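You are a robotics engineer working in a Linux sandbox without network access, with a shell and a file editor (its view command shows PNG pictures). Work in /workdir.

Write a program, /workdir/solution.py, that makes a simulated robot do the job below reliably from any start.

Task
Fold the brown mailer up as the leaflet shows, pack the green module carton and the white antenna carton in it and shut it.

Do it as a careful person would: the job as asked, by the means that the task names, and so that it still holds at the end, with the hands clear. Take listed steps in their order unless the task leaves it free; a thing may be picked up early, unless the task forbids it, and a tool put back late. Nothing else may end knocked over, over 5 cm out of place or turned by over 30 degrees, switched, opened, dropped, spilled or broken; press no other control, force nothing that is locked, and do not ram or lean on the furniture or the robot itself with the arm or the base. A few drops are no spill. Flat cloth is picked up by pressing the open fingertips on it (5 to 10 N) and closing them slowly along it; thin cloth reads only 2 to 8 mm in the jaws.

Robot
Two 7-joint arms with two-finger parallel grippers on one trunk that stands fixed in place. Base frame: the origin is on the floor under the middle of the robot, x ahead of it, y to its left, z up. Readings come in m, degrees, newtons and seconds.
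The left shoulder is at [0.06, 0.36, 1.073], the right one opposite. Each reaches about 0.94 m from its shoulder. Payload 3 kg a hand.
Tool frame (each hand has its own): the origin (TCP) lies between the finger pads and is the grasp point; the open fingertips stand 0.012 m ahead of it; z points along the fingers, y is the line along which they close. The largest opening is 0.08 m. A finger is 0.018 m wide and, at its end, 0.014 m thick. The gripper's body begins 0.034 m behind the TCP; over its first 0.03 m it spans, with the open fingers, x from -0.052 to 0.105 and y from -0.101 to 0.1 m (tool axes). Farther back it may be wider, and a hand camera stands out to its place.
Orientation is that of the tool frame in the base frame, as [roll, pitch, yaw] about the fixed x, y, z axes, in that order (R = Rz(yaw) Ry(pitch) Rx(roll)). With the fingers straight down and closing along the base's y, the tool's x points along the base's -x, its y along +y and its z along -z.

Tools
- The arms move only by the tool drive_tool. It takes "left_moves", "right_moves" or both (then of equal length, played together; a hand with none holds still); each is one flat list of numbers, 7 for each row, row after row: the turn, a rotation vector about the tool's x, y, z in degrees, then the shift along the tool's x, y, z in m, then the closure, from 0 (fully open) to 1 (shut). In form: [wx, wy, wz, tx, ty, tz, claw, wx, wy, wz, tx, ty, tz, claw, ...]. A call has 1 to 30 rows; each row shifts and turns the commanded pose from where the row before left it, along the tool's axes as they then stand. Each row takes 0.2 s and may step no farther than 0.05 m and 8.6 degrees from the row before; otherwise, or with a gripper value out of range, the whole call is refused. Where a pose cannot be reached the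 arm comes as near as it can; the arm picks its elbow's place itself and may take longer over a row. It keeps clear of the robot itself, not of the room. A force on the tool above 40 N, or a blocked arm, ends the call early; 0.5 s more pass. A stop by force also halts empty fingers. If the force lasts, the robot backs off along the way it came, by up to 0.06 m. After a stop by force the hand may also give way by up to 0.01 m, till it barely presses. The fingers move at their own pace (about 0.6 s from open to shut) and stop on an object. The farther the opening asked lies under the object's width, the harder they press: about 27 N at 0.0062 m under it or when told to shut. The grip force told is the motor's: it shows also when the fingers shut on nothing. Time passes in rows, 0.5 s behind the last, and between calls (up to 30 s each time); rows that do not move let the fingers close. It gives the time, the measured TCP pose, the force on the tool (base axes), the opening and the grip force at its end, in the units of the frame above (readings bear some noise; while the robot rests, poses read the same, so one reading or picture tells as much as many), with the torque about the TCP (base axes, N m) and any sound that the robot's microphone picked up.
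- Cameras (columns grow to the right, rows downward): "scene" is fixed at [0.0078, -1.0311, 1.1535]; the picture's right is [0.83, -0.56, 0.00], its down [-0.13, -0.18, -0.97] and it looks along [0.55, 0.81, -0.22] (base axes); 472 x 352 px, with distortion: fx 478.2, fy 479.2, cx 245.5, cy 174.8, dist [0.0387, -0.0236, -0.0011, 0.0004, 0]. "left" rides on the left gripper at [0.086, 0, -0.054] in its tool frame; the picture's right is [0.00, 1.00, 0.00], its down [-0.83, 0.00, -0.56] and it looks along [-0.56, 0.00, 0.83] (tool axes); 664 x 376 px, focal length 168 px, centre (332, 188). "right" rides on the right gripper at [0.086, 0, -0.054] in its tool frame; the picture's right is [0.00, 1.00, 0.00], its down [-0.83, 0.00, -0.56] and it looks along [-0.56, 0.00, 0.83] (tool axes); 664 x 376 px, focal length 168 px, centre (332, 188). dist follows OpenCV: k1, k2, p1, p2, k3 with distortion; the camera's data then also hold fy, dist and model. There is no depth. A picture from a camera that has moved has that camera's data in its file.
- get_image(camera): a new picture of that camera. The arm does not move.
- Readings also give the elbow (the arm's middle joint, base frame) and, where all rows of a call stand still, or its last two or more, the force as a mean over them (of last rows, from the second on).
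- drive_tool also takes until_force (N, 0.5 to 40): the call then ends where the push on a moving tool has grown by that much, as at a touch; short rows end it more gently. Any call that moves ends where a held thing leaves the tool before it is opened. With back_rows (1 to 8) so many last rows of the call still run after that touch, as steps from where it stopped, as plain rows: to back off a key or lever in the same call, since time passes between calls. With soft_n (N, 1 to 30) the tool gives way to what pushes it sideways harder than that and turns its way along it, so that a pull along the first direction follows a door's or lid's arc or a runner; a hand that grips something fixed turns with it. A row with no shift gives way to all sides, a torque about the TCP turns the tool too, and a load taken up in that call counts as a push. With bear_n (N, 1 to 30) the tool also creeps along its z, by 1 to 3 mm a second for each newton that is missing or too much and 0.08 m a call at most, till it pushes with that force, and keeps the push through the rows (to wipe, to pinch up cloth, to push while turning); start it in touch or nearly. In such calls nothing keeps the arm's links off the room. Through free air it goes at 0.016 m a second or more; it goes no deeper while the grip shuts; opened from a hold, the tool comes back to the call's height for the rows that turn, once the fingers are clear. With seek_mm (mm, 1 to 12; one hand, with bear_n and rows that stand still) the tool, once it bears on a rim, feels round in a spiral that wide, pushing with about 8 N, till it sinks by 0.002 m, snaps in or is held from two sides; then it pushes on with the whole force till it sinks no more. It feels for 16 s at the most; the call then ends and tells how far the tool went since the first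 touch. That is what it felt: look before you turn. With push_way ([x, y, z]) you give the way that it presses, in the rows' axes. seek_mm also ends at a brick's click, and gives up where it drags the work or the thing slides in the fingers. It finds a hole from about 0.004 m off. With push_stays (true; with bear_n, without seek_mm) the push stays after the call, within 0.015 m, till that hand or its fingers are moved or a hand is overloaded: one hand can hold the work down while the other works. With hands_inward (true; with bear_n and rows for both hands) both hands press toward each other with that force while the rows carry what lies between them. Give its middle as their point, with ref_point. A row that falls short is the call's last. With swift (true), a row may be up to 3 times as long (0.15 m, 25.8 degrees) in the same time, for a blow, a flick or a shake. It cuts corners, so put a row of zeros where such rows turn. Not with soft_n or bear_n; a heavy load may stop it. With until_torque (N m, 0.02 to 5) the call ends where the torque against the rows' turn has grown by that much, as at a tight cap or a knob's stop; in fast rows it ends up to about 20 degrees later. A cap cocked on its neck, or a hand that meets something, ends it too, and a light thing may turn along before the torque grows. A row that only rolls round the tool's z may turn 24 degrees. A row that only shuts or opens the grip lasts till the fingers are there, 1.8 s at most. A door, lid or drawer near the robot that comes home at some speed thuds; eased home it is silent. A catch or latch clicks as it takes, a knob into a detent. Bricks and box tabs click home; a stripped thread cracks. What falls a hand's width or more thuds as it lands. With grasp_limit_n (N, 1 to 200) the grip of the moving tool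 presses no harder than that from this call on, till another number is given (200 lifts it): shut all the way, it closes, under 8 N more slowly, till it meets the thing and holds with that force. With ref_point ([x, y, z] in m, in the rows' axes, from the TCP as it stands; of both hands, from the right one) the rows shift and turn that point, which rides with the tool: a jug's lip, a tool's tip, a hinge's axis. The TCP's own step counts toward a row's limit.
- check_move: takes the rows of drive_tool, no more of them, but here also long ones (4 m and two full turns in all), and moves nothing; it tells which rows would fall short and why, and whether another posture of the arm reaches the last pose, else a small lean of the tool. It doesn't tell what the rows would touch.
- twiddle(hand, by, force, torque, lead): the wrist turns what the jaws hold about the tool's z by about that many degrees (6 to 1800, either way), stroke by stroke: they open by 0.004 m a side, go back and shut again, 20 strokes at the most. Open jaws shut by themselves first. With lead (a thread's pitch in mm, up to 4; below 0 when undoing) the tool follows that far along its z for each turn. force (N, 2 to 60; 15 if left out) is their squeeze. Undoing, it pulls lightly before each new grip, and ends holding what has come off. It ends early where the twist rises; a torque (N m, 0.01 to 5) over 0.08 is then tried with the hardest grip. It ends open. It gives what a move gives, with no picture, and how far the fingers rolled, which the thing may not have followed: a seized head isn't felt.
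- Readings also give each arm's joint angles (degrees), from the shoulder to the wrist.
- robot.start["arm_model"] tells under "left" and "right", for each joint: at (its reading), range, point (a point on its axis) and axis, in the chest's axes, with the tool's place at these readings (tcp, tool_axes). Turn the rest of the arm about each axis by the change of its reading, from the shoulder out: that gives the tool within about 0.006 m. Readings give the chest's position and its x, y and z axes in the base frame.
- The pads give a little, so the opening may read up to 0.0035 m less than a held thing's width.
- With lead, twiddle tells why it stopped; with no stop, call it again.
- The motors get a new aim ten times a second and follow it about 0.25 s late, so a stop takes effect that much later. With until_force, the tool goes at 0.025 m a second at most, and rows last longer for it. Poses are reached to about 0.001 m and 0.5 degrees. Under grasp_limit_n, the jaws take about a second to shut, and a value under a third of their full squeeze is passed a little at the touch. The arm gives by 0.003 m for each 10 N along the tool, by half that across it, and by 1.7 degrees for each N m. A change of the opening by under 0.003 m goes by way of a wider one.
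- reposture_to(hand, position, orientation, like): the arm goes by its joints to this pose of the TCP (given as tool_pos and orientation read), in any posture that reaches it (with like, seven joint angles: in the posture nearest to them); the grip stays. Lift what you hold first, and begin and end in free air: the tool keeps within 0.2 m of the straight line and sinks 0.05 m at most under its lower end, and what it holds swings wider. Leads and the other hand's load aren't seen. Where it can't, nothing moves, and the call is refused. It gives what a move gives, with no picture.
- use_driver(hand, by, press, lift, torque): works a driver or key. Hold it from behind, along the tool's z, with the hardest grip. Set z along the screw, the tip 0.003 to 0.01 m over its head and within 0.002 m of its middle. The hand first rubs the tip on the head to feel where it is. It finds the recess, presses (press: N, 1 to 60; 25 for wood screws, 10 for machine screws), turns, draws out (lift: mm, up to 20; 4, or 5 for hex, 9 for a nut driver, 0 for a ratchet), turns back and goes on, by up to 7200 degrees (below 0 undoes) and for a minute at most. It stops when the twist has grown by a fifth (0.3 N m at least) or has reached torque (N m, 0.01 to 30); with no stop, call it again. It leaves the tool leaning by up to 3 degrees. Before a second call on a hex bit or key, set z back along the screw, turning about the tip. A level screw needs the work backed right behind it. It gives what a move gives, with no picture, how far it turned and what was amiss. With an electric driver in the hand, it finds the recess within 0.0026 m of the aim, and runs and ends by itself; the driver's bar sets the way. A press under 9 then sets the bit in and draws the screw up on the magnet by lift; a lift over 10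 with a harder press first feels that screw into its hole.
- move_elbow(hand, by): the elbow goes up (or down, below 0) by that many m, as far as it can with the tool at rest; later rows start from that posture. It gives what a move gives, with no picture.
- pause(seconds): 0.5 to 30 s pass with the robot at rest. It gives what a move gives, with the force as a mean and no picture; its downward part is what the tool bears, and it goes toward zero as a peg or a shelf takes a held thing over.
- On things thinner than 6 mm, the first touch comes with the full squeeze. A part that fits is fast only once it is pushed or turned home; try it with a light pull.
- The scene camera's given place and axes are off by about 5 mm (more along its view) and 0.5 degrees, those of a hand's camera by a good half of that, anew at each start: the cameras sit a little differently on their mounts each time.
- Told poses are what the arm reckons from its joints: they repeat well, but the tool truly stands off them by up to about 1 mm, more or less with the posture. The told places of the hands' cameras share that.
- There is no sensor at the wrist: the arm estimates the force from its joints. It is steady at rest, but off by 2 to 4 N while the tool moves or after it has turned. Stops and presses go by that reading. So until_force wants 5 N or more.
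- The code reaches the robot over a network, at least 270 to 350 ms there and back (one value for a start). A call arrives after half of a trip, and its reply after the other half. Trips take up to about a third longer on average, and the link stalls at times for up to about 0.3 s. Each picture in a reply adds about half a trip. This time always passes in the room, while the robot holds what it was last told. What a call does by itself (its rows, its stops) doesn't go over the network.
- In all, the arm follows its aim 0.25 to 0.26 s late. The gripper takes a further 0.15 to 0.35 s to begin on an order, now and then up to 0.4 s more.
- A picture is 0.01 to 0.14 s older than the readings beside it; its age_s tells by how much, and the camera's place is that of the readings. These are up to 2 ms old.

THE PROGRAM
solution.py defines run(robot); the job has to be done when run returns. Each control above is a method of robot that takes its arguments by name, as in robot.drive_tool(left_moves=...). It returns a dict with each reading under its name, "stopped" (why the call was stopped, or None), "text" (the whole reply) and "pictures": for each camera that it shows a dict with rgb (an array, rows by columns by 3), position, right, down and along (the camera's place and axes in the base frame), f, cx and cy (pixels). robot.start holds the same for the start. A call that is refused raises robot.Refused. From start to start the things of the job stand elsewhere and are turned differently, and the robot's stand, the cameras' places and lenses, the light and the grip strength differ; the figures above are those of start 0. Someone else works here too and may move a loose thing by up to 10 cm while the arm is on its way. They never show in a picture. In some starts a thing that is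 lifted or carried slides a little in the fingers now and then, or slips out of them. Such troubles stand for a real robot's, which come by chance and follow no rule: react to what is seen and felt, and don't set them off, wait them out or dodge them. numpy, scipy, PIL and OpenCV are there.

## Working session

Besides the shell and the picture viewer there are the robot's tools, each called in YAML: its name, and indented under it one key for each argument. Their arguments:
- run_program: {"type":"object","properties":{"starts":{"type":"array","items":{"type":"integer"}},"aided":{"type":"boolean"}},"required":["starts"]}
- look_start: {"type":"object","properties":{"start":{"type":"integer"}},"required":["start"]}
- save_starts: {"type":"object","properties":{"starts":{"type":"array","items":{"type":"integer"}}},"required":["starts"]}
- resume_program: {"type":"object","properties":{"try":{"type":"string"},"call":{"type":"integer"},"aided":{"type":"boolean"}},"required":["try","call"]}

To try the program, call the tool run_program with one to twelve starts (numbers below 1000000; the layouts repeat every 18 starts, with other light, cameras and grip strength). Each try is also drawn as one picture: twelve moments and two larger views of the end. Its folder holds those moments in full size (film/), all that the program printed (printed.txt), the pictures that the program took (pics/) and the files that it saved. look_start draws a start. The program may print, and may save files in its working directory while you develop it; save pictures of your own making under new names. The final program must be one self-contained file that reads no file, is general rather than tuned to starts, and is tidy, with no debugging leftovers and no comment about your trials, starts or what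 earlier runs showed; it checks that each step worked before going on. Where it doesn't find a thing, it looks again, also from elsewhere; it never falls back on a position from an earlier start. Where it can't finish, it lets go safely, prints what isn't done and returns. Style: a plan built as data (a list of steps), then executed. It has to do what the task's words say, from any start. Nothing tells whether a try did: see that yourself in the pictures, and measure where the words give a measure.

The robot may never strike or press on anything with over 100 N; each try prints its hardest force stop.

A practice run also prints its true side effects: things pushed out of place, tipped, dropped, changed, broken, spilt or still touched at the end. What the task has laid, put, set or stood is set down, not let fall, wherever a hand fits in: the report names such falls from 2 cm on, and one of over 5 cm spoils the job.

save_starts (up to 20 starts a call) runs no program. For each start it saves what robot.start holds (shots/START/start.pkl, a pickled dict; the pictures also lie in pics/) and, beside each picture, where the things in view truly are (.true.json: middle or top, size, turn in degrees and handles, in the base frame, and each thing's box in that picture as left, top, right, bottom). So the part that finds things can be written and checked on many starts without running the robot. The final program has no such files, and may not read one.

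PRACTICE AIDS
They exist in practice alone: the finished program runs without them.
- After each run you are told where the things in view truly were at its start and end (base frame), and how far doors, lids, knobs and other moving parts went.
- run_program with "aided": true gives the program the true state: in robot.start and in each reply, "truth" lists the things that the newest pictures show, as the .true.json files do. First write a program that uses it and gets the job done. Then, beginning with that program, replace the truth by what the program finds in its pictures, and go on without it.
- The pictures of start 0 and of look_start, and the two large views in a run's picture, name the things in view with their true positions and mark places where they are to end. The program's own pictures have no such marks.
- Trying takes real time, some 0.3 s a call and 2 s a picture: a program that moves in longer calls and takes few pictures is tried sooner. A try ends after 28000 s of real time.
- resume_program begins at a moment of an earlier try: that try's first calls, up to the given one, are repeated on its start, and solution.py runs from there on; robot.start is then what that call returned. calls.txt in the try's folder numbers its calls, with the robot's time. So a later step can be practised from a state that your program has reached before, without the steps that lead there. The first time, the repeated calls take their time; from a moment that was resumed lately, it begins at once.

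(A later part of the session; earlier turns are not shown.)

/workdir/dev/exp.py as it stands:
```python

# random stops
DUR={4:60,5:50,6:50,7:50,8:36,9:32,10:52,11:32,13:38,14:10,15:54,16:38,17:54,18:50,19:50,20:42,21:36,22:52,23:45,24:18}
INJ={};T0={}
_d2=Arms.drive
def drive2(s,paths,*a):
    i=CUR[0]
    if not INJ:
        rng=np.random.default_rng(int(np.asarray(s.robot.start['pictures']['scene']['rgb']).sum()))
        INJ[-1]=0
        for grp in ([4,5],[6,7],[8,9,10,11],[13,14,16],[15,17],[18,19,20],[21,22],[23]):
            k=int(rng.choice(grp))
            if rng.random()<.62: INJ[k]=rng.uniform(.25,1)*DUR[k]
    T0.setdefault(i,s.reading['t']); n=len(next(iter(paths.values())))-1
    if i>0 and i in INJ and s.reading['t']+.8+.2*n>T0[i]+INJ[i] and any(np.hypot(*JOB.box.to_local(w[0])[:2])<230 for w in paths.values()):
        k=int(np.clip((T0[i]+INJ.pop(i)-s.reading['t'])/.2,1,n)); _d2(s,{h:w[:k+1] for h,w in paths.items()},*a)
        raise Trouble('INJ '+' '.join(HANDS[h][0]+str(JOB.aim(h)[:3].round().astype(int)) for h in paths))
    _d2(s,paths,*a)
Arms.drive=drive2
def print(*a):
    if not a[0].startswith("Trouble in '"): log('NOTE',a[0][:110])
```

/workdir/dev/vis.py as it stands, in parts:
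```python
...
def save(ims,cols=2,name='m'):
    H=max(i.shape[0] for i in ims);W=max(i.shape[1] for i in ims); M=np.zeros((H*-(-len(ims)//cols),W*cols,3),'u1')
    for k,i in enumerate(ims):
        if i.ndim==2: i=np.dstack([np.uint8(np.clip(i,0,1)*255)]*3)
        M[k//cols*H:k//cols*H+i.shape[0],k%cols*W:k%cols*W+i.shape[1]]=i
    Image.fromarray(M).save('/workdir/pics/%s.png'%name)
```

```bash
cd /workdir && ls runs/093_start5018/pics/*.png | tail -48 | xargs -n1 basename | tr '\n' ' '; sed -n 425,499p runs/093_start5018/calls.txt | awk '{printf "%s:%s:%s ", $1,$2,substr($4,1,3)}'; cat dev/fin.py; cat dev/build.py
```

```text
413_right.png 414_scene.png 425_right.png 431_left.png 432_right.png 433_scene.png 447_left.png 448_right.png 449_scene.png 465_left.png 466_right.png 467_scene.png 471_left.png 472_right.png 473_scene.png 493_left.png 494_right.png 495_scene.png 499_left.png 500_right.png 501_scene.png 516_left.png 517_right.png 518_scene.png 521_left.png 522_right.png 523_scene.png 537_left.png 538_right.png 539_scene.png 541_left.png 542_right.png 543_scene.png 551_left.png 552_right.png 553_scene.png 555_left.png 556_right.png 557_scene.png 565_left.png 566_right.png 567_scene.png 569_left.png 570_right.png 571_scene.png 578_left.png 579_right.png 580_scene.png 425:924.3:get 426:924.8:get 427:925.2:get 428:930.9:dri 429:934.4:dri 430:935.8:dri 431:936.1:get 432:936.6:get 433:937.1:get 434:938.8:dri 435:940.3:dri 436:941.9:dri 437:943.3:dri 438:950.7:dri 439:952.1:dri 440:958.9:dri 441:960.5:dri 442:964.2:dri 443:967.0:pau 444:968.8:dri 445:970.3:dri 446:972.8:dri 447:974.6:dri 448:976.0:dri 449:983.5:dri 450:985.3:dri 451:990.4:dri 452:990.7:get 453:991.2:get 454:991.7:get 455:997.0:dri 456:1004.5:dri 457:1006.9:dri 458:1007.2:get 459:1007.7:get 460:1008.2:get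 461:1010.0:dri 462:1011.8:dri 463:1013.8:dri 464:1015.2:dri 465:1018.2:dri 466:1019.8:dri 467:1027.4:dri 468:1028.9:dri 469:1029.9:dri 470:1031.5:dri 471:1035.2:dri 472:1036.6:dri 473:1044.0:dri 474:1046.3:dri 475:1046.7:get 476:1047.2:get 477:1047.6:get 478:1055.5:dri 479:1056.5:dri 480:1056.8:get 481:1057.2:get 482:1057.7:get 483:1059.6:dri 484:1061.4:dri 485:1063.4:dri 486:1064.8:dri 487:1067.8:dri 488:1069.4:dri 489:1076.2:dri 490:1078.7:dri 491:1082.0:dri 492:1084.4:dri 493:1085.8:dri 494:1093.2:dri 495:1095.8:dri 496:1096.1:get 497:1096.6:get 498:1097.1:get 499:1101.9:dri import sys,glob,json,numpy as np
from PIL import Image,ImageDraw
R=sorted(glob.glob('/workdir/runs/%s*'%sys.argv[1])); M=Image.new('RGB',(3*520,220*-(-len(R)//3)))
for k,r in enumerate(R):
    fs=sorted(glob.glob(r+'/pics/*.png'),key=lambda f:int(f.split('/')[-1].split('_')[0]))
    ins=[fs[-1]]+[f for f in fs if 'left' in f and (lambda p:abs(p[1])<.13 and p[0]<.4)(json.load(open(f[:-4]+'.json'))['position'])]; ins=ins[-1]
    end=[f for f in fs if 'scene' in f][-1]
    x,y=k%3*520,k//3*220
    M.paste(Image.open(ins).crop((130,90,410,320)).resize((268,220)),(x,y)); M.paste(Image.open(end).crop((120,170,250,285)).resize((250,220),Image.LANCZOS),(x+268,y))
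    ImageDraw.Draw(M).text((x+3,y+3),r.split('_')[-1],fill='yellow')
M.save('/workdir/pics/fin.png')
#!/usr/bin/env python3
# build.py [final] [from=RUN:STEP] [last=N] [truth=1] [joints=1]
import sys,glob,pickle,base64,os
os.chdir('/workdir')
o=dict(a.split('=') for a in sys.argv[1:] if '=' in a)
s=''.join(open(f).read() for f in sorted(glob.glob('src/*.py')))
if 'final' not in sys.argv:
    state='';first=0
    if 'from' in o:
        r,first=o['from'].split(':'); run=sorted(glob.glob('runs/'+r+'*'))[-1]
        t,b=pickle.load(open(run+'/state_%s.pkl'%first,'rb')); state=base64.b64encode(b).decode()
        print('resume',run[5:],[l.split()[0] for l in open(run+'/calls.txt') if 'pause' in l and abs(float(l.split()[1])-t)<.26])
        first=o.get('first',first)
    s+='\nGUARD=%s'%o.get('guard',0)+'\nSTATE=%r;FIRST=%s;LAST=%s;TRUTH=%s;JOINTS=%s;MAXFAIL=%s\n'%(state,first,o.get('last',99),o.get('truth',0),o.get('joints',0),o.get('fails',4))+open('dev/debug.py').read()+(open('dev/exp.py').read() if 'exp' in sys.argv else '')
open('solution.py','w').write(s); compile(s,'solution.py','exec')
```

```bash
cd /workdir && cat src/10_arms.py src/20_shape.py src/40_card.py; cat dev/debug.py
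```

```text
"""Fold the brown mailer, pack the two cartons and shut it.

Lengths are in mm and angles in degrees. The box frame has its origin on the table under
the middle of the mailer's floor, u to the right, v toward the lid and z up. A hand is +1
(right) or -1 (left). A way point is [x, y, z, yaw, lean x, lean y, opening]: the middle
between the fingertips, the turn about the fingers (at 0 the hand's camera is on the side of
the robot or of the box's front), the lean of the hand from upright, and the jaws' opening.
"""
import re
from collections import namedtuple
from contextlib import suppress

import cv2
import numpy as np
from scipy import ndimage, optimize, spatial
from scipy.spatial.transform import Rotation

HANDS = {1: "right", -1: "left"}
RIGHT, LEFT = 1, -1
TABLE = 740.0
TIP = 12.0
DOWN = np.diag([-1.0, 1.0, -1.0])
# The middle of the right wrist's range of yaw; the left one mirrors it.
MID_YAW = 45


class Trouble(Exception):
    """A step did not work."""


def cos(angle):
    return np.cos(np.radians(angle))


def sin(angle):
    return np.sin(np.radians(angle))


def vec(*values):
    return np.array(values, float)


def wrap(angle, about=0.0, period=360.0):
    return (angle - about + period / 2) % period - period / 2 + about


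def turn(*rotation_vector):
    return cv2.Rodrigues(np.radians(vec(*rotation_vector)))[0]


def span(first, last, step=5.0):
    """Values from first to last, both included, at most a step apart."""
    return np.linspace(first, last, int(np.ceil(abs(last - first) / step)) + 1)


def tool_axes(way):
    return turn(-way[5], way[4], 0) @ turn(0, 0, way[3]) @ DOWN


def angles_of(axes):
    slant = np.hypot(*axes[:2, 2])
    lean = -axes[:2, 2] / max(slant, 1e-9) * np.degrees(np.arctan2(slant, -axes[2, 2]))
    upright = turn(-lean[1], lean[0], 0).T @ axes @ DOWN
    return np.r_[np.degrees(np.arctan2(upright[1, 0], upright[0, 0])), lean]


def mirrored(side, way):
    return vec(*way) * [side, 1, 1, side, side, 1, 1]


def mirrored_base(hand, way):
    return vec(*way) * [1, hand, 1, hand, 1, hand, 1]


def raised(way, by):
    return vec(*way) + [0, 0, by, 0, 0, 0, 0]


class Frame:
    """A frame on the table; its heading is the direction of its v axis."""

    def __init__(self, x, y, heading):
        self.origin = vec(x, y, TABLE)
        self.heading = heading
        self.pose = vec(x, y, heading)
        self.axes = turn(0, 0, heading - 90)

    def point(self, points):
        return self.origin + np.asarray(points, float) @ self.axes.T

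    def local(self, points):
        return (points - self.origin) @ self.axes

    def to_base(self, way):
        lean = self.axes[:2, :2] @ way[4:6]
        return np.r_[self.point(way[:3]), way[3] + self.heading, lean, way[6]]

    def to_local(self, way):
        lean = way[4:6] @ self.axes[:2, :2]
        return np.r_[self.local(way[:3]), way[3] - self.heading, lean, way[6]]


class Arms:
    """Drives the hands through way points of the base frame."""

    def __init__(self, robot):
        self.robot = robot
        self.clicks = 0
        self.reading = robot.pause(seconds=0.5)
        self.aim = {hand: self.felt(hand) for hand in HANDS}

    def felt(self, hand):
        """The way point at which the hand really is."""
        name = HANDS[hand]
        axes = Rotation.from_euler("xyz", self.reading[name + "_orientation"], degrees=True).as_matrix()
        yaw, *lean = angles_of(axes)
        tip = 1000 * vec(*self.reading[name + "_tool_pos"]) + TIP * axes[:, 2]
        return np.r_[tip, wrap(yaw, MID_YAW * hand), lean, 1000 * self.reading[name + "_grip_width"]]

    def load(self, hand):
        return np.linalg.norm(self.reading[HANDS[hand] + "_force"])

    @staticmethod
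    def row(first, second):
        a, b = tool_axes(first), tool_axes(second)
        shift = second[:3] - TIP * b[:, 2] - first[:3] + TIP * a[:, 2]
        rotation = Rotation.from_matrix(a.T @ b).as_rotvec(degrees=True)
        return [*rotation, *(a.T @ shift / 1000), np.clip(1 - second[6] / 80, 0, 1)]

    def move(self, paths, step=40.0):
        """Play equally long lists of way points, one for each hand that moves."""
        for hand in HANDS.keys() - paths.keys():
            self.keep_pressing(hand)
        dense = {hand: [self.aim[hand]] for hand in paths}
        for ways in zip(*paths.values()):
            legs = {}
            for hand, way in zip(paths, ways):
                legs[hand] = np.r_[way[:3], wrap(way[3], MID_YAW * hand), way[4:]] - dense[hand][-1]
            count = int(np.ceil(max(
                max(np.linalg.norm(leg[:3]) / step, (abs(leg[3]) + np.hypot(*leg[4:6])) / 8, 0.5)
                for leg in legs.values())))
            for hand, leg in legs.items():
                dense[hand] += list(dense[hand][-1] + np.outer(np.arange(1, count + 1) / count, leg))
        total = len(next(iter(dense.values()))) - 1
        for first in range(0, total, 30):
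            self.drive({hand: ways[first:first + 31] for hand, ways in dense.items()})

    def drive(self, paths, patience=2):
        moves = {HANDS[hand] + "_moves": [float(x) for a, b in zip(ways, ways[1:]) for x in self.row(a, b)]
                 for hand, ways in paths.items()}
        self.reading = self.robot.drive_tool(**moves)
        self.clicks += self.reading["text"].count("click")
        for hand, ways in paths.items():
            self.aim[hand] = ways[-1]
        reasons = [line for line in self.reading["text"].split("\n") if "out of reach" in line]
        if self.reading["stopped"]:
            reasons.append(self.reading["stopped"])
        if any(np.linalg.norm((self.felt(hand) - self.aim[hand])[:6]) > 14 for hand in paths):
            reasons.append("a hand was held back")
        if not reasons:
            return
        wanted, self.aim = self.aim, {hand: np.r_[self.felt(hand)[:6], self.aim[hand][6]] for hand in HANDS}
        stop = re.search(r"stopped in row (\d+) \((\w+) hand\): the (force|held thing left)", reasons[0])
        if not (stop and patience):
            raise Trouble(reasons[0])
        # The move goes on if card has merely shifted between the jaws, or a hand that only holds can ease off.
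        stopped = RIGHT if stop[2] == HANDS[RIGHT] else LEFT
        if stop[3] == "force" and stopped not in paths:
            wanted[stopped] = 0.75 * wanted[stopped] + 0.25 * self.aim[stopped]
        elif stop[3] == "force" or self.felt(stopped)[6] < 1:
            raise Trouble(reasons[0])
        rows = range(int(stop[1]), len(next(iter(paths.values()))))
        self.drive({hand: [self.aim[hand]] + [paths[hand][row] if hand in paths else wanted[hand] for row in rows]
                    for hand in HANDS}, patience - 1)

    def keep_pressing(self, hand):
        """Press again with a hand that is aimed into the card but has given way."""
        felt, aim = self.felt(hand), self.aim[hand]
        depth = felt[2] - aim[2]
        if depth > 4 and self.reading[HANDS[hand] + "_force"][2] < 1.2 * depth:
            self.drive({hand: list(np.linspace(np.r_[felt[:3], aim[3:]], aim, 5))})

    def settle(self, hand):
        """Take up the drift between the aim and a hand that is in free air."""
        self.aim[hand] = np.r_[self.felt(hand)[:3], self.aim[hand][3:]]

    def reposture(self, hand, way, like):
        """Go by the joints to a way point in free air, unless the arm already stands much like that."""
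        name = HANDS[hand]
        there = np.linalg.norm(self.aim[hand][:3] - way[:3]) < 1
        if there and np.abs(vec(*self.reading[name + "_joint angles"]) - like).max() < 15:
            return
        axes = tool_axes(way)
        self.reading = self.robot.reposture_to(
            hand=name, position=((way[:3] - TIP * axes[:, 2]) / 1000).tolist(), like=list(like),
            orientation=Rotation.from_matrix(axes).as_euler("xyz", degrees=True).tolist())
        self.aim[hand] = np.r_[way[:6], self.aim[hand][6]]


# The mailer's creases and edges when it lies flat.
CARD = 3.0
FLOOR_U, FLOOR_V = 98.3, 61.5
WALL, LID, TUCK = 62.5, 119.5, 57.8
EAR_U, WING_U = 94.5, 87.0
OUTER, RIDGE, INNER = 63.1, 6.8, 59.3
SIDE = OUTER + RIDGE + INNER
BLANK_MIDDLE, BLANK_RADIUS = 55.0, 257.0
RIM = CARD + OUTER
CARTONS = {"green": (72.0, 46.0, 18.0), "white": (96.0, 30.0, 18.0)}


def whole(*half):
    return [*half, *[(-u, v) for u, v in reversed(half)]]


def list_panels():
    """Each panel's parent, a point of its crease, the way out from there, and its outline."""
    lid_v, tuck_v, ridge_u = FLOOR_V + WALL, FLOOR_V + WALL + LID, FLOOR_U + OUTER
    inner_u = ridge_u + RIDGE
    panels = {
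        "floor": (None, (0, 0), (0, 1), whole((FLOOR_U, -FLOOR_V), (FLOOR_U, FLOOR_V))),
        "front": ("floor", (0, -FLOOR_V), (0, -1), whole((EAR_U, -lid_v), (EAR_U, -FLOOR_V))),
        "back": ("floor", (0, FLOOR_V), (0, 1), whole((EAR_U, FLOOR_V), (EAR_U, lid_v))),
        "lid": ("back", (0, lid_v), (0, 1), whole((WING_U + 1, lid_v), (WING_U + 1, tuck_v))),
        "tuck": ("lid", (0, tuck_v), (0, 1), whole((83, tuck_v), (83, 282), (77.5, 296), (64, tuck_v + TUCK))),
    }
    ear = [(EAR_U, 64), (152.5, 64), (152.5, 107), (130, 119.3), (EAR_U, 122)]
    wing = [(WING_U, 126), (102.5, 132), (117, 142.5), (130, 158.5), (141, 177.5), (141.5, 219.5), (WING_U, 238)]
    end = [(228.7, -56), (228.7, -46), (232, -44), (232, -22), (228.7, -20)]
    inner = [(inner_u, -59), *end, *[(u, -v) for u, v in reversed(end)], (inner_u, 59)]
    for side in HANDS:
        for name, parent, crease, outline in (
                ("front ear", "front", EAR_U, [(u, -v) for u, v in reversed(ear)]),
                ("back ear", "back", EAR_U, ear),
                ("wing", "lid", WING_U, wing),
                ("outer", "floor", FLOOR_U, [(FLOOR_U, -62), (ridge_u, -63), (ridge_u, 63), (FLOOR_U, 62)]),
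                ("ridge", ("outer", side), ridge_u, [(ridge_u, -59), (inner_u, -59), (inner_u, 59), (ridge_u, 59)]),
                ("inner", ("ridge", side), inner_u, inner)):
            panels[name, side] = (parent, (side * crease, 0), (side, 0), [(side * u, v) for u, v in outline[::side]])
    return panels


class Shape:
    """Hinged slabs of one colour, known by spots along their edges. A pose is (x, y, heading)."""

    def __init__(self, colour, panels, thickness, pitch):
        self.colour, self.panels, self.thickness = colour, panels, thickness
        self.owners, spots = [], []
        for index, (*_, outline) in enumerate(panels.values()):
            corners = np.array(outline, float)
            for a, b in zip(corners, np.roll(corners, -1, 0)):
                length = np.linalg.norm(b - a)
                along = (b - a) / length
                rim = along[1], -along[0], 0
                for distance in span(1, length - 1, pitch):
                    for face in (-1, 1):
                        self.owners.append(index)
                        spots.append([(*(a + distance * along), face * thickness / 2), rim, (0, 0, face)])
        self.owners, self.flat = np.array(self.owners), np.array(spots)

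    def placements(self, pose, bends):
        """For each panel, the turn and shift that take it from the flat drawing to its place."""
        frame = Frame(*pose)
        placed = {None: (frame.axes, frame.point((0, 0, self.thickness / 2)))}
        for name, (parent, crease, outward, _) in self.panels.items():
            axes, origin = placed[parent]
            bend = turn(*bends.get(name, 0) * vec(outward[1], -outward[0], 0))
            crease = vec(*crease, 0)
            placed[name] = axes @ bend, origin + axes @ (crease - bend @ crease)
        return [placed[name] for name in self.panels]

    def spots(self, pose, bends):
        """The spots in the base frame, and the normals of the rim and the face that meet at each."""
        axes, origins = (np.array(part)[self.owners] for part in zip(*self.placements(pose, bends)))
        points, rims, faces = np.einsum("nij,nkj->kni", axes, self.flat)
        return points + origins, rims, faces


PANELS = list_panels()
MAILER = Shape("brown", PANELS, CARD, 9)
CARTON_SHAPES = {
    colour: Shape(colour, {"body": (None, (0, 0), (0, 1), whole((wide / 2, -long / 2), (wide / 2, long / 2)))}, high, 4)
    for colour, (long, wide, high) in CARTONS.items()}


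class Flap:
    """A flap's plane of motion: r runs outward from its crease, z up from the table."""

    def __init__(self, crease, outward, length):
        self.crease, self.outward, self.length = vec(*crease), vec(*outward), length
        self.yaw = np.degrees(np.arctan2(outward[0], -outward[1]))

    def way(self, r, z, lean=0.0, yaw=0.0, gap=0.0):
        return np.r_[self.crease + r * self.outward, z, self.yaw + yaw, lean * self.outward, gap]

    def behind(self, angle, radius, aside=0.0):
        """A point of the flap's outside and the normal there; aside runs along u or v."""
        outward, along = np.r_[self.outward, 0], np.r_[np.abs(self.outward[::-1]), 0]
        return outside(np.r_[self.crease, CARD / 2] + aside * along, outward, vec(0, 0, 1), angle, radius)


def outside(hinge, flat, square, angle, radius):
    """A point and the normal on the outside of a panel that turns from flat toward square."""
    normal = sin(angle) * flat - cos(angle) * square
    return hinge + radius * (cos(angle) * flat + sin(angle) * square) + CARD / 2 * normal, normal


def box_axes(way):
    """The tool's axes at a way point of the box frame."""
    return tool_axes(way + [0, 0, 0, 90, 0, 0, 0])


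def stance(axes):
    """The yaw and leans of the box frame's way point that has these axes."""
    return angles_of(axes) - [90, 0, 0]


def touching(spot, yaw, lean_u, lean_v):
    """The way point at which the shut fingertips touch a panel at a spot (point, normal)."""
    point, normal = spot
    way = vec(*point, yaw, lean_u, lean_v, 0)
    axes = box_axes(way)
    way[:3] += normal * (np.abs(normal @ axes[:, :2]) @ [9, 14])
    return way


def blend(*keys, step=5.0):
    """Rows of numbers that run evenly through the keys, a step apart at most."""
    keys = np.array(keys, float)
    legs = [np.linspace(a, b, int(np.ceil(np.abs(b - a).max() / step)) + 1)[1:] for a, b in zip(keys, keys[1:])]
    return np.vstack([keys[0], *legs])




# ---- development wrapper ----
import pickle, base64, traceback, zlib
np.set_printoptions(precision=1,suppress=True,linewidth=200)
def log(*a): open('log.txt','a').write(' '.join(str(x) for x in a)+'\n')
def things(r):
    T=r.get('truth',[]); return T['things'] if isinstance(T,dict) else T
def abbr(n): return ''.join(w[0] for w in n[13:].split())
_last={}
def changes(r,full=False):
    out=[]
    for t in things(r):
        if t['name']=='brown mailer': k,v='box',(*[round(x*1000) for x in t['centre']],round(wrap(t['yaw']+90)),t['tilt'])
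        elif t['name'].startswith('brown mailer') and 'now' in t: k,v=abbr(t['name']),round(t['now'])
        elif 'carton' in t['name'] and 'centre' in t: k,v=t['name'][0].upper(),(*[round(x*1000) for x in t['centre']],round(t['yaw']),t['tilt'])
        else: continue
        if (full and v) or np.abs(np.array(_last.get(k,0))-v).max()>1: out.append('%s=%s'%(k,str(v).replace(' ',''))); _last[k]=v
    return ' '.join(sorted(out))
QUIET=[0]
def tr(k,r=None):
    for t in things(r or JOB.arms.reading):
        if t['name'].startswith('brown mailer') and abbr(t['name'])==k: return t
_drive=Arms.drive
def guard(s,paths):
    h=next(iter(paths)); ws=paths[h]; o=paths.get(-h,[s.aim[-h]])[-1]
    if min(np.linalg.norm((w-o)[:2]) for w in ws)>260 or (len(ws)==2 and np.linalg.norm((ws[0]-ws[1])[:3])<3): return
    n=min(ws,key=lambda w:np.linalg.norm((w-o)[:2])); d=np.r_[(o-n)[:2]/np.linalg.norm((o-n)[:2]),0,0,0,0,0]; bad=[]
    for k in (24,12):
        P={**paths,h:[ws[0]]+[w+k*d for w in ws[1:]]}
        t=s.robot.check_move(**{HANDS[g]+'_moves':[float(x) for a,b in zip(W,W[1:]) for x in s.row(a,b)] for g,W in P.items()})['text']
        if 'meet' not in t: break
        bad=[k,re.search(r'row \d+',t)[0],len(ws)-1]
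    if bad: log('   GUARD',s.reading['t'],*bad)
def drive(s,paths,*a):
    if GUARD: guard(s,paths)
    try: _drive(s,paths,*a)
    finally:
        B=JOB.box or Frame(0,0,90); o=[]
        for h,ws in paths.items():
            c=B.to_local(ws[-1]); e=B.to_local(s.felt(h))-c
            o+=[HANDS[h][0].upper(),' '.join('%d'%round(x) for x in c)]+(['err',e[:6] if abs(e[3:6]).max()>1.2 else e[:3]] if abs(e[:6]).max()>1.2 else [])+(['w%.1f'%(e[6]+c[6])] if abs(e[6])>.6 else [])
            if s.load(h)>24: o+=['%dN'%s.load(h)]
            if JOINTS: o+=[[round(x) for x in s.reading[HANDS[h]+'_joint angles']]]
        if not QUIET[0]: log(s.reading['t'],*o,'|',changes(s.reading),*[l[:100] for l in s.reading['text'].split('\n') if not l.startswith(("left","right","t:","chest","stops so"))])
Arms.drive=drive
_keep=Arms.keep_pressing
def keep(s,h):
    d=s.felt(h)[2]-s.aim[h][2]; f=s.reading[HANDS[h]+'_force'][2]
    if d>3.5 and f<2*d: log('   WEAK',h,'%.1f'%d,f)
    _keep(s,h)
Arms.keep_pressing=keep
_rep=Arms.reposture
def rep(s,h,w,l):
    t=s.reading['t']; _rep(s,h,w,l)
    if s.reading['t']>t: log(s.reading['t'],'reposture',h,(s.felt(h)-s.aim[h])[:6],[round(x) for x in s.reading[HANDS[h]+'_joint angles']])
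Arms.reposture=rep
PIV={'back wall':(0,61.5),'front wall':(0,-61.5),'left outer wall':(-98.3,0),'right outer wall':(98.3,0)}
def true_frame(r):
    p=[];q=[]
    for t in things(r):
        if not t['name'].startswith('brown mailer'): continue
        n=t['name'][13:]
        if n=='':
            c=complex(*t['centre'][:2])*1000; p+=[-50,50]; q+=[c+k*np.exp(1j*np.radians(t['yaw'])) for k in (-50,50)]
        if n in PIV: p.append(complex(*PIV[n])); q.append(complex(*t['pivot'][:2])*1000)
    if len(p)<2: return None
    p=np.array(p);q=np.array(q); r=((q-q.mean())*np.conj(p-p.mean())).sum(); r/=abs(r); o=q.mean()-r*p.mean()
    return Frame(o.real,o.imag,wrap(np.degrees(np.angle(r))+90))
NAMES={'fw':'front','bw':'back','l':'lid','tf':'tuck',**{c+k:(n,sd) for c,sd in(('l',-1),('r',1)) for k,n in dict(fe='front ear',be='back ear',lw='wing',ow='outer',wt='ridge',iw='inner').items()}}
def true_bends(r): return {NAMES[abbr(t['name'])]:t['now'] for t in things(r) if t['name'].startswith('brown mailer') and 'now' in t}

LOOKS=[];NPIC=[0];TR=[[]]
def _look(s,*names):
    R={n:s.robot.get_image(camera=n) for n in names or CAMERAS}; TR[0]=sum((things(r) for r in R.values()),[]); V=[]
    for n,r in R.items():
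        V.append(View(r['pictures'][n],s.cameras[n])); V[-1].n=(NPIC[0],n); NPIC[0]+=1
    return V
Job.look=_look
def rec(fn,views,*a):
    LOOKS.append(dict(fn=fn,step=CUR[0],n=[v.n for v in views],a=a,cams={k:dict(c.__dict__) for k,c in JOB.cameras.items()},truth=TR[0])); pickle.dump(LOOKS,open('looks.pkl','wb'))
INV={v:k for k,v in NAMES.items()}
_follow=follow
def follow(views,pose,bends,doubtful):
    rec('follow',views,pose,dict(bends),doubtful); p,b=_follow(views,pose,bends,doubtful); r={'truth':TR[0]}; T=true_frame(r); tb=true_bends(r)
    e=np.r_[p[:2]-T.pose[:2],wrap(p[2]-T.pose[2])] if T else vec(0)
    log('   see#%d'%(len(LOOKS)-1),p,'%.2f'%SHARE[0],*(['ERR',e] if np.abs(e).max()>1.5 else []),*['%s=%d/%s'%(INV[k],v,'%d'%tb[k] if k in tb else '?') for k,v in b.items() if k in doubtful or abs(tb.get(k,v)-v)>6],'|',changes(r))
    return p,b
_fit=fit;SHARE=[0]
def fit(*a,**k):
    r=_fit(*a,**k); SHARE[0]=r[2]; return r
_spot=spot_carton
def spot_carton(views,colour,*a):
    rec('spot_carton',views,colour); r=_spot(views,colour,*a); p=r.pose; t=[t for t in TR[0] if t['name'].startswith(colour) and 'carton' in t['name']]
    e=np.r_[p[:2]-1000*vec(*t[0]['centre'][:2]),wrap(p[2]-t[0]['yaw'],0,180)] if t and p is not None else vec(0)
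    if r.clarity<.75 or abs(e).max()>2 or len(views)==1: log('   carton#%d'%(len(LOOKS)-1),colour,len(views),p,'%.2f'%r.clarity,e)
    return r
_among=carton_among
def carton_among(view,*a):
    rec('carton_among',[view],*a); r=_among(view,*a); log('   among#%d'%(len(LOOKS)-1),r.sum()>55,r.sum(),((a[0][r]-JOB.box.origin)@JOB.box.axes).mean(0) if r.any() else ''); return r
def snap(*cams):
    JOB.look(*(cams or ('scene',))); log('   snap',NPIC[0],changes({'truth':TR[0]}))
_init=Job.__init__
def init(job,robot):
    global JOB
    JOB=job; _init(job,robot)
    if STATE:
        st=pickle.loads(zlib.decompress(base64.b64decode(STATE))); job.arms.aim=st.pop('aim')
        for k,d in st.pop('cameras').items(): job.cameras[k].__dict__.update(d)
        job.__dict__.update({k:(Frame(*v[1:]) if isinstance(v,tuple) and v[:1]==('Frame',) else v) for k,v in st.items()})
Job.__init__=init
class Stop(Exception): pass
CUR=[-1];FAILS=[0]
def wrapped(i,step):
    def act(job,*a):
        if i<FIRST and CUR[0]<0: return
        CUR[0]=i
        st={k:(('Frame',*v.pose) if isinstance(v,Frame) else v) for k,v in job.__dict__.items() if k not in('robot','arms')}
        t=job.robot.pause(seconds=.5)['t']; st['aim']=job.arms.aim; st['cameras']={k:c.__dict__ for k,c in job.cameras.items()}
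        if job.room is not None: st['room']=job.room.round().astype('i2')
        if not __import__('os').path.exists('state_%d.pkl'%i): pickle.dump((t,zlib.compress(pickle.dumps(st))),open('state_%d.pkl'%i,'wb'))
        log('STEP',i,step.name,t)
        if i>LAST: raise Stop()
        try: step.action(job,*a)
        except Exception as e:
            known=isinstance(e,(Trouble,job.robot.Refused)); FAILS[0]+=1
            log('FAIL',repr(e)[:170] if known else traceback.format_exc(),[[round(x) for x in job.arms.reading[n+'_joint angles']] for n in ('left','right')]); snap('left','right','scene')
            if not known or FAILS[0]>MAXFAIL: raise Stop()
            raise
    return step._replace(action=act)
_run=run
def run(robot):
    PLAN[:]=[wrapped(i,s) for i,s in enumerate(PLAN+[Step('end',lambda j:0)])]
    try: _run(robot)
    except Stop: pass
def F(h): return vec(*JOB.arms.reading[HANDS[h]+'_force'])@JOB.box.axes
```

```bash
cd /workdir && python3 - <<'E'
from PIL import Image,ImageDraw
import glob,json
def sheet(r):
    fs=sorted(glob.glob(r+'/pics/*.png'),key=lambda f:int(f.split('/')[-1].split('_')[0]))
    return fs
r='runs/093_start5018/pics/'
M=Image.new('RGB',(1600,900))
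M.paste(Image.open(r+'494_right.png').crop((200,60,560,376)).resize((533,468),Image.LANCZOS),(0,0))
M.paste(Image.open(r+'516_left.png').crop((100,60,460,376)).resize((533,468),Image.LANCZOS),(533,0))
M.paste(Image.open(r+'522_right.png').crop((150,60,510,376)).resize((533,468),Image.LANCZOS),(1066,0))
for k,n in enumerate(['501_scene','518_scene','539_scene','580_scene']):
    M.paste(Image.open(r+n+'.png').crop((180,130,350,314)).resize((400,432),Image.LANCZOS),(400*k,468))
M.save('pics/w5018.png')
E
grep -h -o "[rl]lw=[0-9]*/[0-9?]*" runs/078_*/log.txt runs/080_*/log.txt runs/092_*/log.txt | tr '\n' ' '; echo; awk '/STEP 21/{p=1} p' $(ls -d runs/092_* | head -1)/log.txt | cut -c1-200
```

```text
rlw=82/98 rlw=90/98 rlw=90/98 llw=111/99 rlw=90/98 llw=90/99 rlw=90/98 llw=90/99 rlw=90/98 llw=90/99 rlw=90/98 rlw=82/97 rlw=90/97 rlw=90/97 llw=104/98 rlw=90/97 llw=90/98 rlw=90/97 llw=90/98 rlw=90/97 rlw=94/98 rlw=90/98 rlw=90/98 llw=107/98 rlw=90/98 llw=90/98 rlw=90/98 llw=90/98 rlw=90/98 llw=90/98 rlw=90/98 rlw=86/98 rlw=90/98 rlw=90/97 llw=109/97 rlw=90/97 llw=90/97 rlw=90/97 llw=90/97 rlw=90/97 llw=90/97 rlw=90/97 rlw=82/97 rlw=90/97 rlw=90/97 llw=114/98 rlw=90/97 llw=90/98 rlw=90/97 llw=90/98 rlw=90/97 llw=90/98 rlw=90/97 rlw=113/96 rlw=90/96 rlw=90/96 llw=109/97 rlw=90/96 llw=90/97 rlw=90/96 llw=90/97 rlw=90/96 llw=90/97 rlw=90/96 rlw=79/96 rlw=90/96 rlw=90/96 llw=108/97 rlw=90/96 llw=90/97 rlw=90/96 llw=90/97 rlw=90/96 llw=90/97 rlw=90/96 rlw=79/96 rlw=90/96 rlw=90/96 llw=109/95 rlw=90/96 rlw=90/96 rlw=90/96 rlw=90/96 rlw=119/99 rlw=90/99 rlw=90/98 llw=96/99 rlw=90/98 llw=90/99 rlw=90/98 llw=90/99 rlw=90/98 llw=90/99 rlw=90/98 rlw=122/97 rlw=90/97 rlw=90/97 llw=107/99 rlw=90/97 llw=90/99 rlw=90/97 llw=90/99 rlw=90/97 llw=90/99 rlw=90/97 rlw=119/96 rlw=90/96 rlw=90/96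 llw=56/97 rlw=90/96 llw=55/97 rlw=90/96 llw=108/101 rlw=90/96 llw=90/101 rlw=90/96 llw=90/101 rlw=90/96 llw=90/101 rlw=90/96 llw=90/101 rlw=90/96 llw=90/101 rlw=90/96 rlw=1/0 rlw=89/96 rlw=90/96 rlw=90/96 llw=104/97 rlw=90/96 llw=90/97 rlw=90/96 llw=90/97 rlw=90/96 llw=90/97 rlw=90/96 rlw=116/96 rlw=90/96 rlw=90/96 llw=102/96 rlw=90/96 llw=90/96 rlw=90/96 llw=90/96 rlw=90/96 llw=90/96 rlw=90/96 rlw=82/97 rlw=90/97 rlw=90/97 llw=107/97 rlw=90/97 llw=90/97 rlw=90/97 llw=90/97 rlw=90/97 llw=90/97 rlw=90/97 llw=90/97 rlw=90/97 llw=90/97 rlw=90/97 rlw=78/98 rlw=90/98 rlw=90/98 rlw=90/98 rlw=90/98 rlw=90/98 rlw=90/98 rlw=90/98 rlw=90/98 rlw=90/98 rlw=90/98 rlw=104/96 rlw=103/96 rlw=81/101 rlw=90/101 rlw=90/101 llw=107/97 rlw=90/101 llw=90/97 rlw=90/101 llw=90/97 rlw=90/101 llw=90/97 rlw=90/101 rlw=68/78 rlw=123/101 rlw=90/101 rlw=90/101 llw=109/97 rlw=90/101 llw=90/97 rlw=90/101 llw=90/97 rlw=90/101 llw=90/97 rlw=90/101 rlw=84/97 rlw=90/97 rlw=90/97 llw=106/98 rlw=90/97 llw=90/98 rlw=90/97 llw=90/98 rlw=90/97 llw=90/98 rlw=90/96 llw=90/97 rlw=90/96 llw=90/97 rlw=90/96 rlw=81/96 rlw=90/96 rlw=90/96 llw=106/97 rlw=90/96 llw=90/97 rlw=90/96 llw=90/97 rlw=90/96 llw=90/97 rlw=90/96 rlw=81/97 rlw=90/97 rlw=90/97 llw=96/97 rlw=90/97 llw=90/97 rlw=90/97 llw=90/97 rlw=90/97 llw=90/97 rlw=90/97 rlw=105/97 rlw=90/97 rlw=90/97 llw=97/98 rlw=90/97 llw=90/98 rlw=90/97 llw=90/98 rlw=90/97 llw=90/98 llw=90/98 rlw=87/97 rlw=90/97 rlw=90/97 llw=95/97 rlw=90/97 llw=90/97 rlw=90/97 llw=90/97 rlw=90/97 llw=90/97 rlw=90/97 rlw=85/97 rlw=90/97 rlw=90/97 llw=109/98 rlw=90/97 llw=90/98 rlw=90/97 llw=90/98 rlw=90/97 llw=90/98 rlw=90/97 rlw=81/97 rlw=90/97 rlw=90/97 llw=106/99 rlw=90/97 llw=90/99 rlw=90/97 llw=90/99 rlw=90/97 llw=90/99 rlw=90/97 
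STEP 21 fold the right wing 941.5
948.3 R 202 131 136 -85 78 0 61 | 
950.2 R 128 132 125 -91 80 0 60 | 
957.1 R 74 61 126 -91 80 0 60 | W=(474,-12,754,-1,1) rlw=115
958.7 R 63 67 126 -91 80 0 60 err [ 1.6 -0.5  0. ] | l=0 rlw=132
962.1 R 51 61 126 -91 80 0 10 | G=(478,57,752,-180,0) l=2 rlw=168
966.7 R 51 61 126 -91 80 0 80 | G=(478,57,752,180,0) W=(475,-12,752,-1,0) l=0 rlw=122
968.3 R 78 44 126 -91 80 0 80 | rlw=96
970.9 R 198 44 126 -91 80 0 80 | 
973.2 L -95 -39 42 0 0 -8 46 err [0.8 1.1 4.9] | G=(478,57,752,-180,0)
974.6 L -95 -45 87 0 0 -8 46 | 
981.9 L -267 66 160 -75 -17 0 75 R 302 82 163 61 30 0 80 | 
983.7 L -278 87 170 -90 -20 0 80 w78.2 R 322 89 170 90 20 0 80 | 
988.3 R 77 -52 150 0 0 0 80 | 
   see#42 [472.8  22.   -0.5] 0.78 rlw=81/96 | 
994.9 R 321 90 170 90 20 0 80 | 
STEP 22 fold the left wing 996.2
999.8 R 210 -38 110 0 0 0 30 | 
1001.2 R 95 -38 85 0 0 -8 60 | 
   see#43 [472.9  22.   -0.3] 0.78 rlw=90/96 | 
1004.1 R 95 -38 47 0 0 -8 60 | 
1005.5 R 95 -38 47 0 0 -8 30 | 
1006.9 R 95 -38 47 0 0 -8 0 w9.2 | 
1008.3 R 95 -38 42 0 0 -8 0 err [-0.  -0.   5.7] w9.2 | 
1015.7 L -201 133 133 87 -78 1 61 | 
1017.8 L -128 135 122 93 -80 1 60 | 
1024.6 L -74 63 126 93 -80 1 60 | l=2 llw=116
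1026.2 L -63 69 126 93 -80 1 60 | l=0 llw=134
1029.6 L -51 63 126 93 -80 1 10 w9.2 | G=(479,56,752,180,0) bw=87 l=2 llw=171
1034.1 L -51 63 126 93 -80 1 80 | l=0 llw=122
1035.7 L -78 47 127 93 -80 1 80 | llw=98
1038.1 L -198 47 127 93 -80 1 80 | 
1040.1 R 95 -38 42 0 0 -8 46 err [-0.8  0.7  5.5] | 
1041.5 R 95 -44 87 0 0 -8 46 | 
1049.1 L -265 80 163 -60 -30 0 80 err [ 0.   0.5 -1.4] R 304 67 160 76 17 0 75 | 
1050.9 L -278 86 170 -90 -20 0 80 R 322 89 170 90 20 0 80 w78.2 | 
1055.4 L -77 -52 150 0 0 0 80 err [ 0.2  0.7 -1.4] | 
   see#44 [473.4  21.6  -0.5] 0.85 rlw=90/96 llw=106/97 | 
1062.1 L -279 84 170 -89 -20 0 80 err [-0.4  1.1 -1.5] | 
STEP 23 shut the lid 1063.5
1070.2 L -158 -7 112 84 -83 0 51 err [ 0.3  0.3 -1.3] w55.7 | 
1071.8 L -154 -10 110 90 -85 0 50 w50.7 | 
   see#45 [473.9  20.7  -0.3] 0.78 rlw=90/96 llw=90/97 | 
1075.1 L -153 -10 81 90 -85 0 50 w50.7 | 
1076.7 L -93 -10 81 90 -85 0 50 w50.7 | 
1078.8 L -93 -10 72 90 -85 0 50 err [0.3 0.2 2.4] w50.8 | 
1080.2 R 320 88 270 90 20 0 80 w78.2 | 
1083.3 R 0 94 270 90 0 40 70 w72.9 | 
1084.9 R 0 94 198 90 0 40 70 err [0.5 1.5 0.1] | 
1091.7 R 0 8 123 90 0 27 70 err [-0.4 -0.   2. ] | bw=91 l=25 tf=112
1096.1 R 0 -17 73 90 0 -14 70 err [-0.4 -1.1  2.5] | l=67
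1099.3 R 0 -29 67 90 0 0 80 err [-0.3 -1.9  2.2] | l=86 tf=94
1101.7 L -183 -10 105 90 -85 0 50 w50.7 | 
1103.1 L -183 -10 120 90 -85 0 50 w50.7 | 
1110.4 L -252 57 156 -38 -39 0 71 R 288 54 153 90 14 0 80 | 
1113.5 L -280 85 170 -90 -20 0 80 R 320 88 170 90 20 0 80 | 
   see#46 [473.   22.9  -0.7] 0.86 l=100/86 rlw=90/96 llw=90/97 | 
STEP 24 press the lid home 1116.7
1120.8 R 0 -42 110 0 0 0 70 err [-0.4  0.3  1.3] | 
   see#47 [473.3  21.9  -0.7] 0.87 l=100/86 rlw=90/96 llw=90/97 | 
1123.7 R 0 -42 84 0 0 0 70 err [-0.8  0.2  1.8] | 
1127.7 R 0 -42 62 0 0 0 70 err [-1.1  0.1  1.2] | l=91 tf=89
1135.7 R 0 -42 82 0 0 0 70 | 
1140.7 R 321 91 170 91 20 0 80 w77.7 | 
1142.3 reposture 1 [ 0.1  0.6  0.5 -0.1 -0.   0. ] [3, 6, -1, 136, 31, 42, -112]
   see#48 [473.4  23.3  -0.7] 0.87 l=100/91 rlw=90/96 | 
STEP 25 end 1145.4
```

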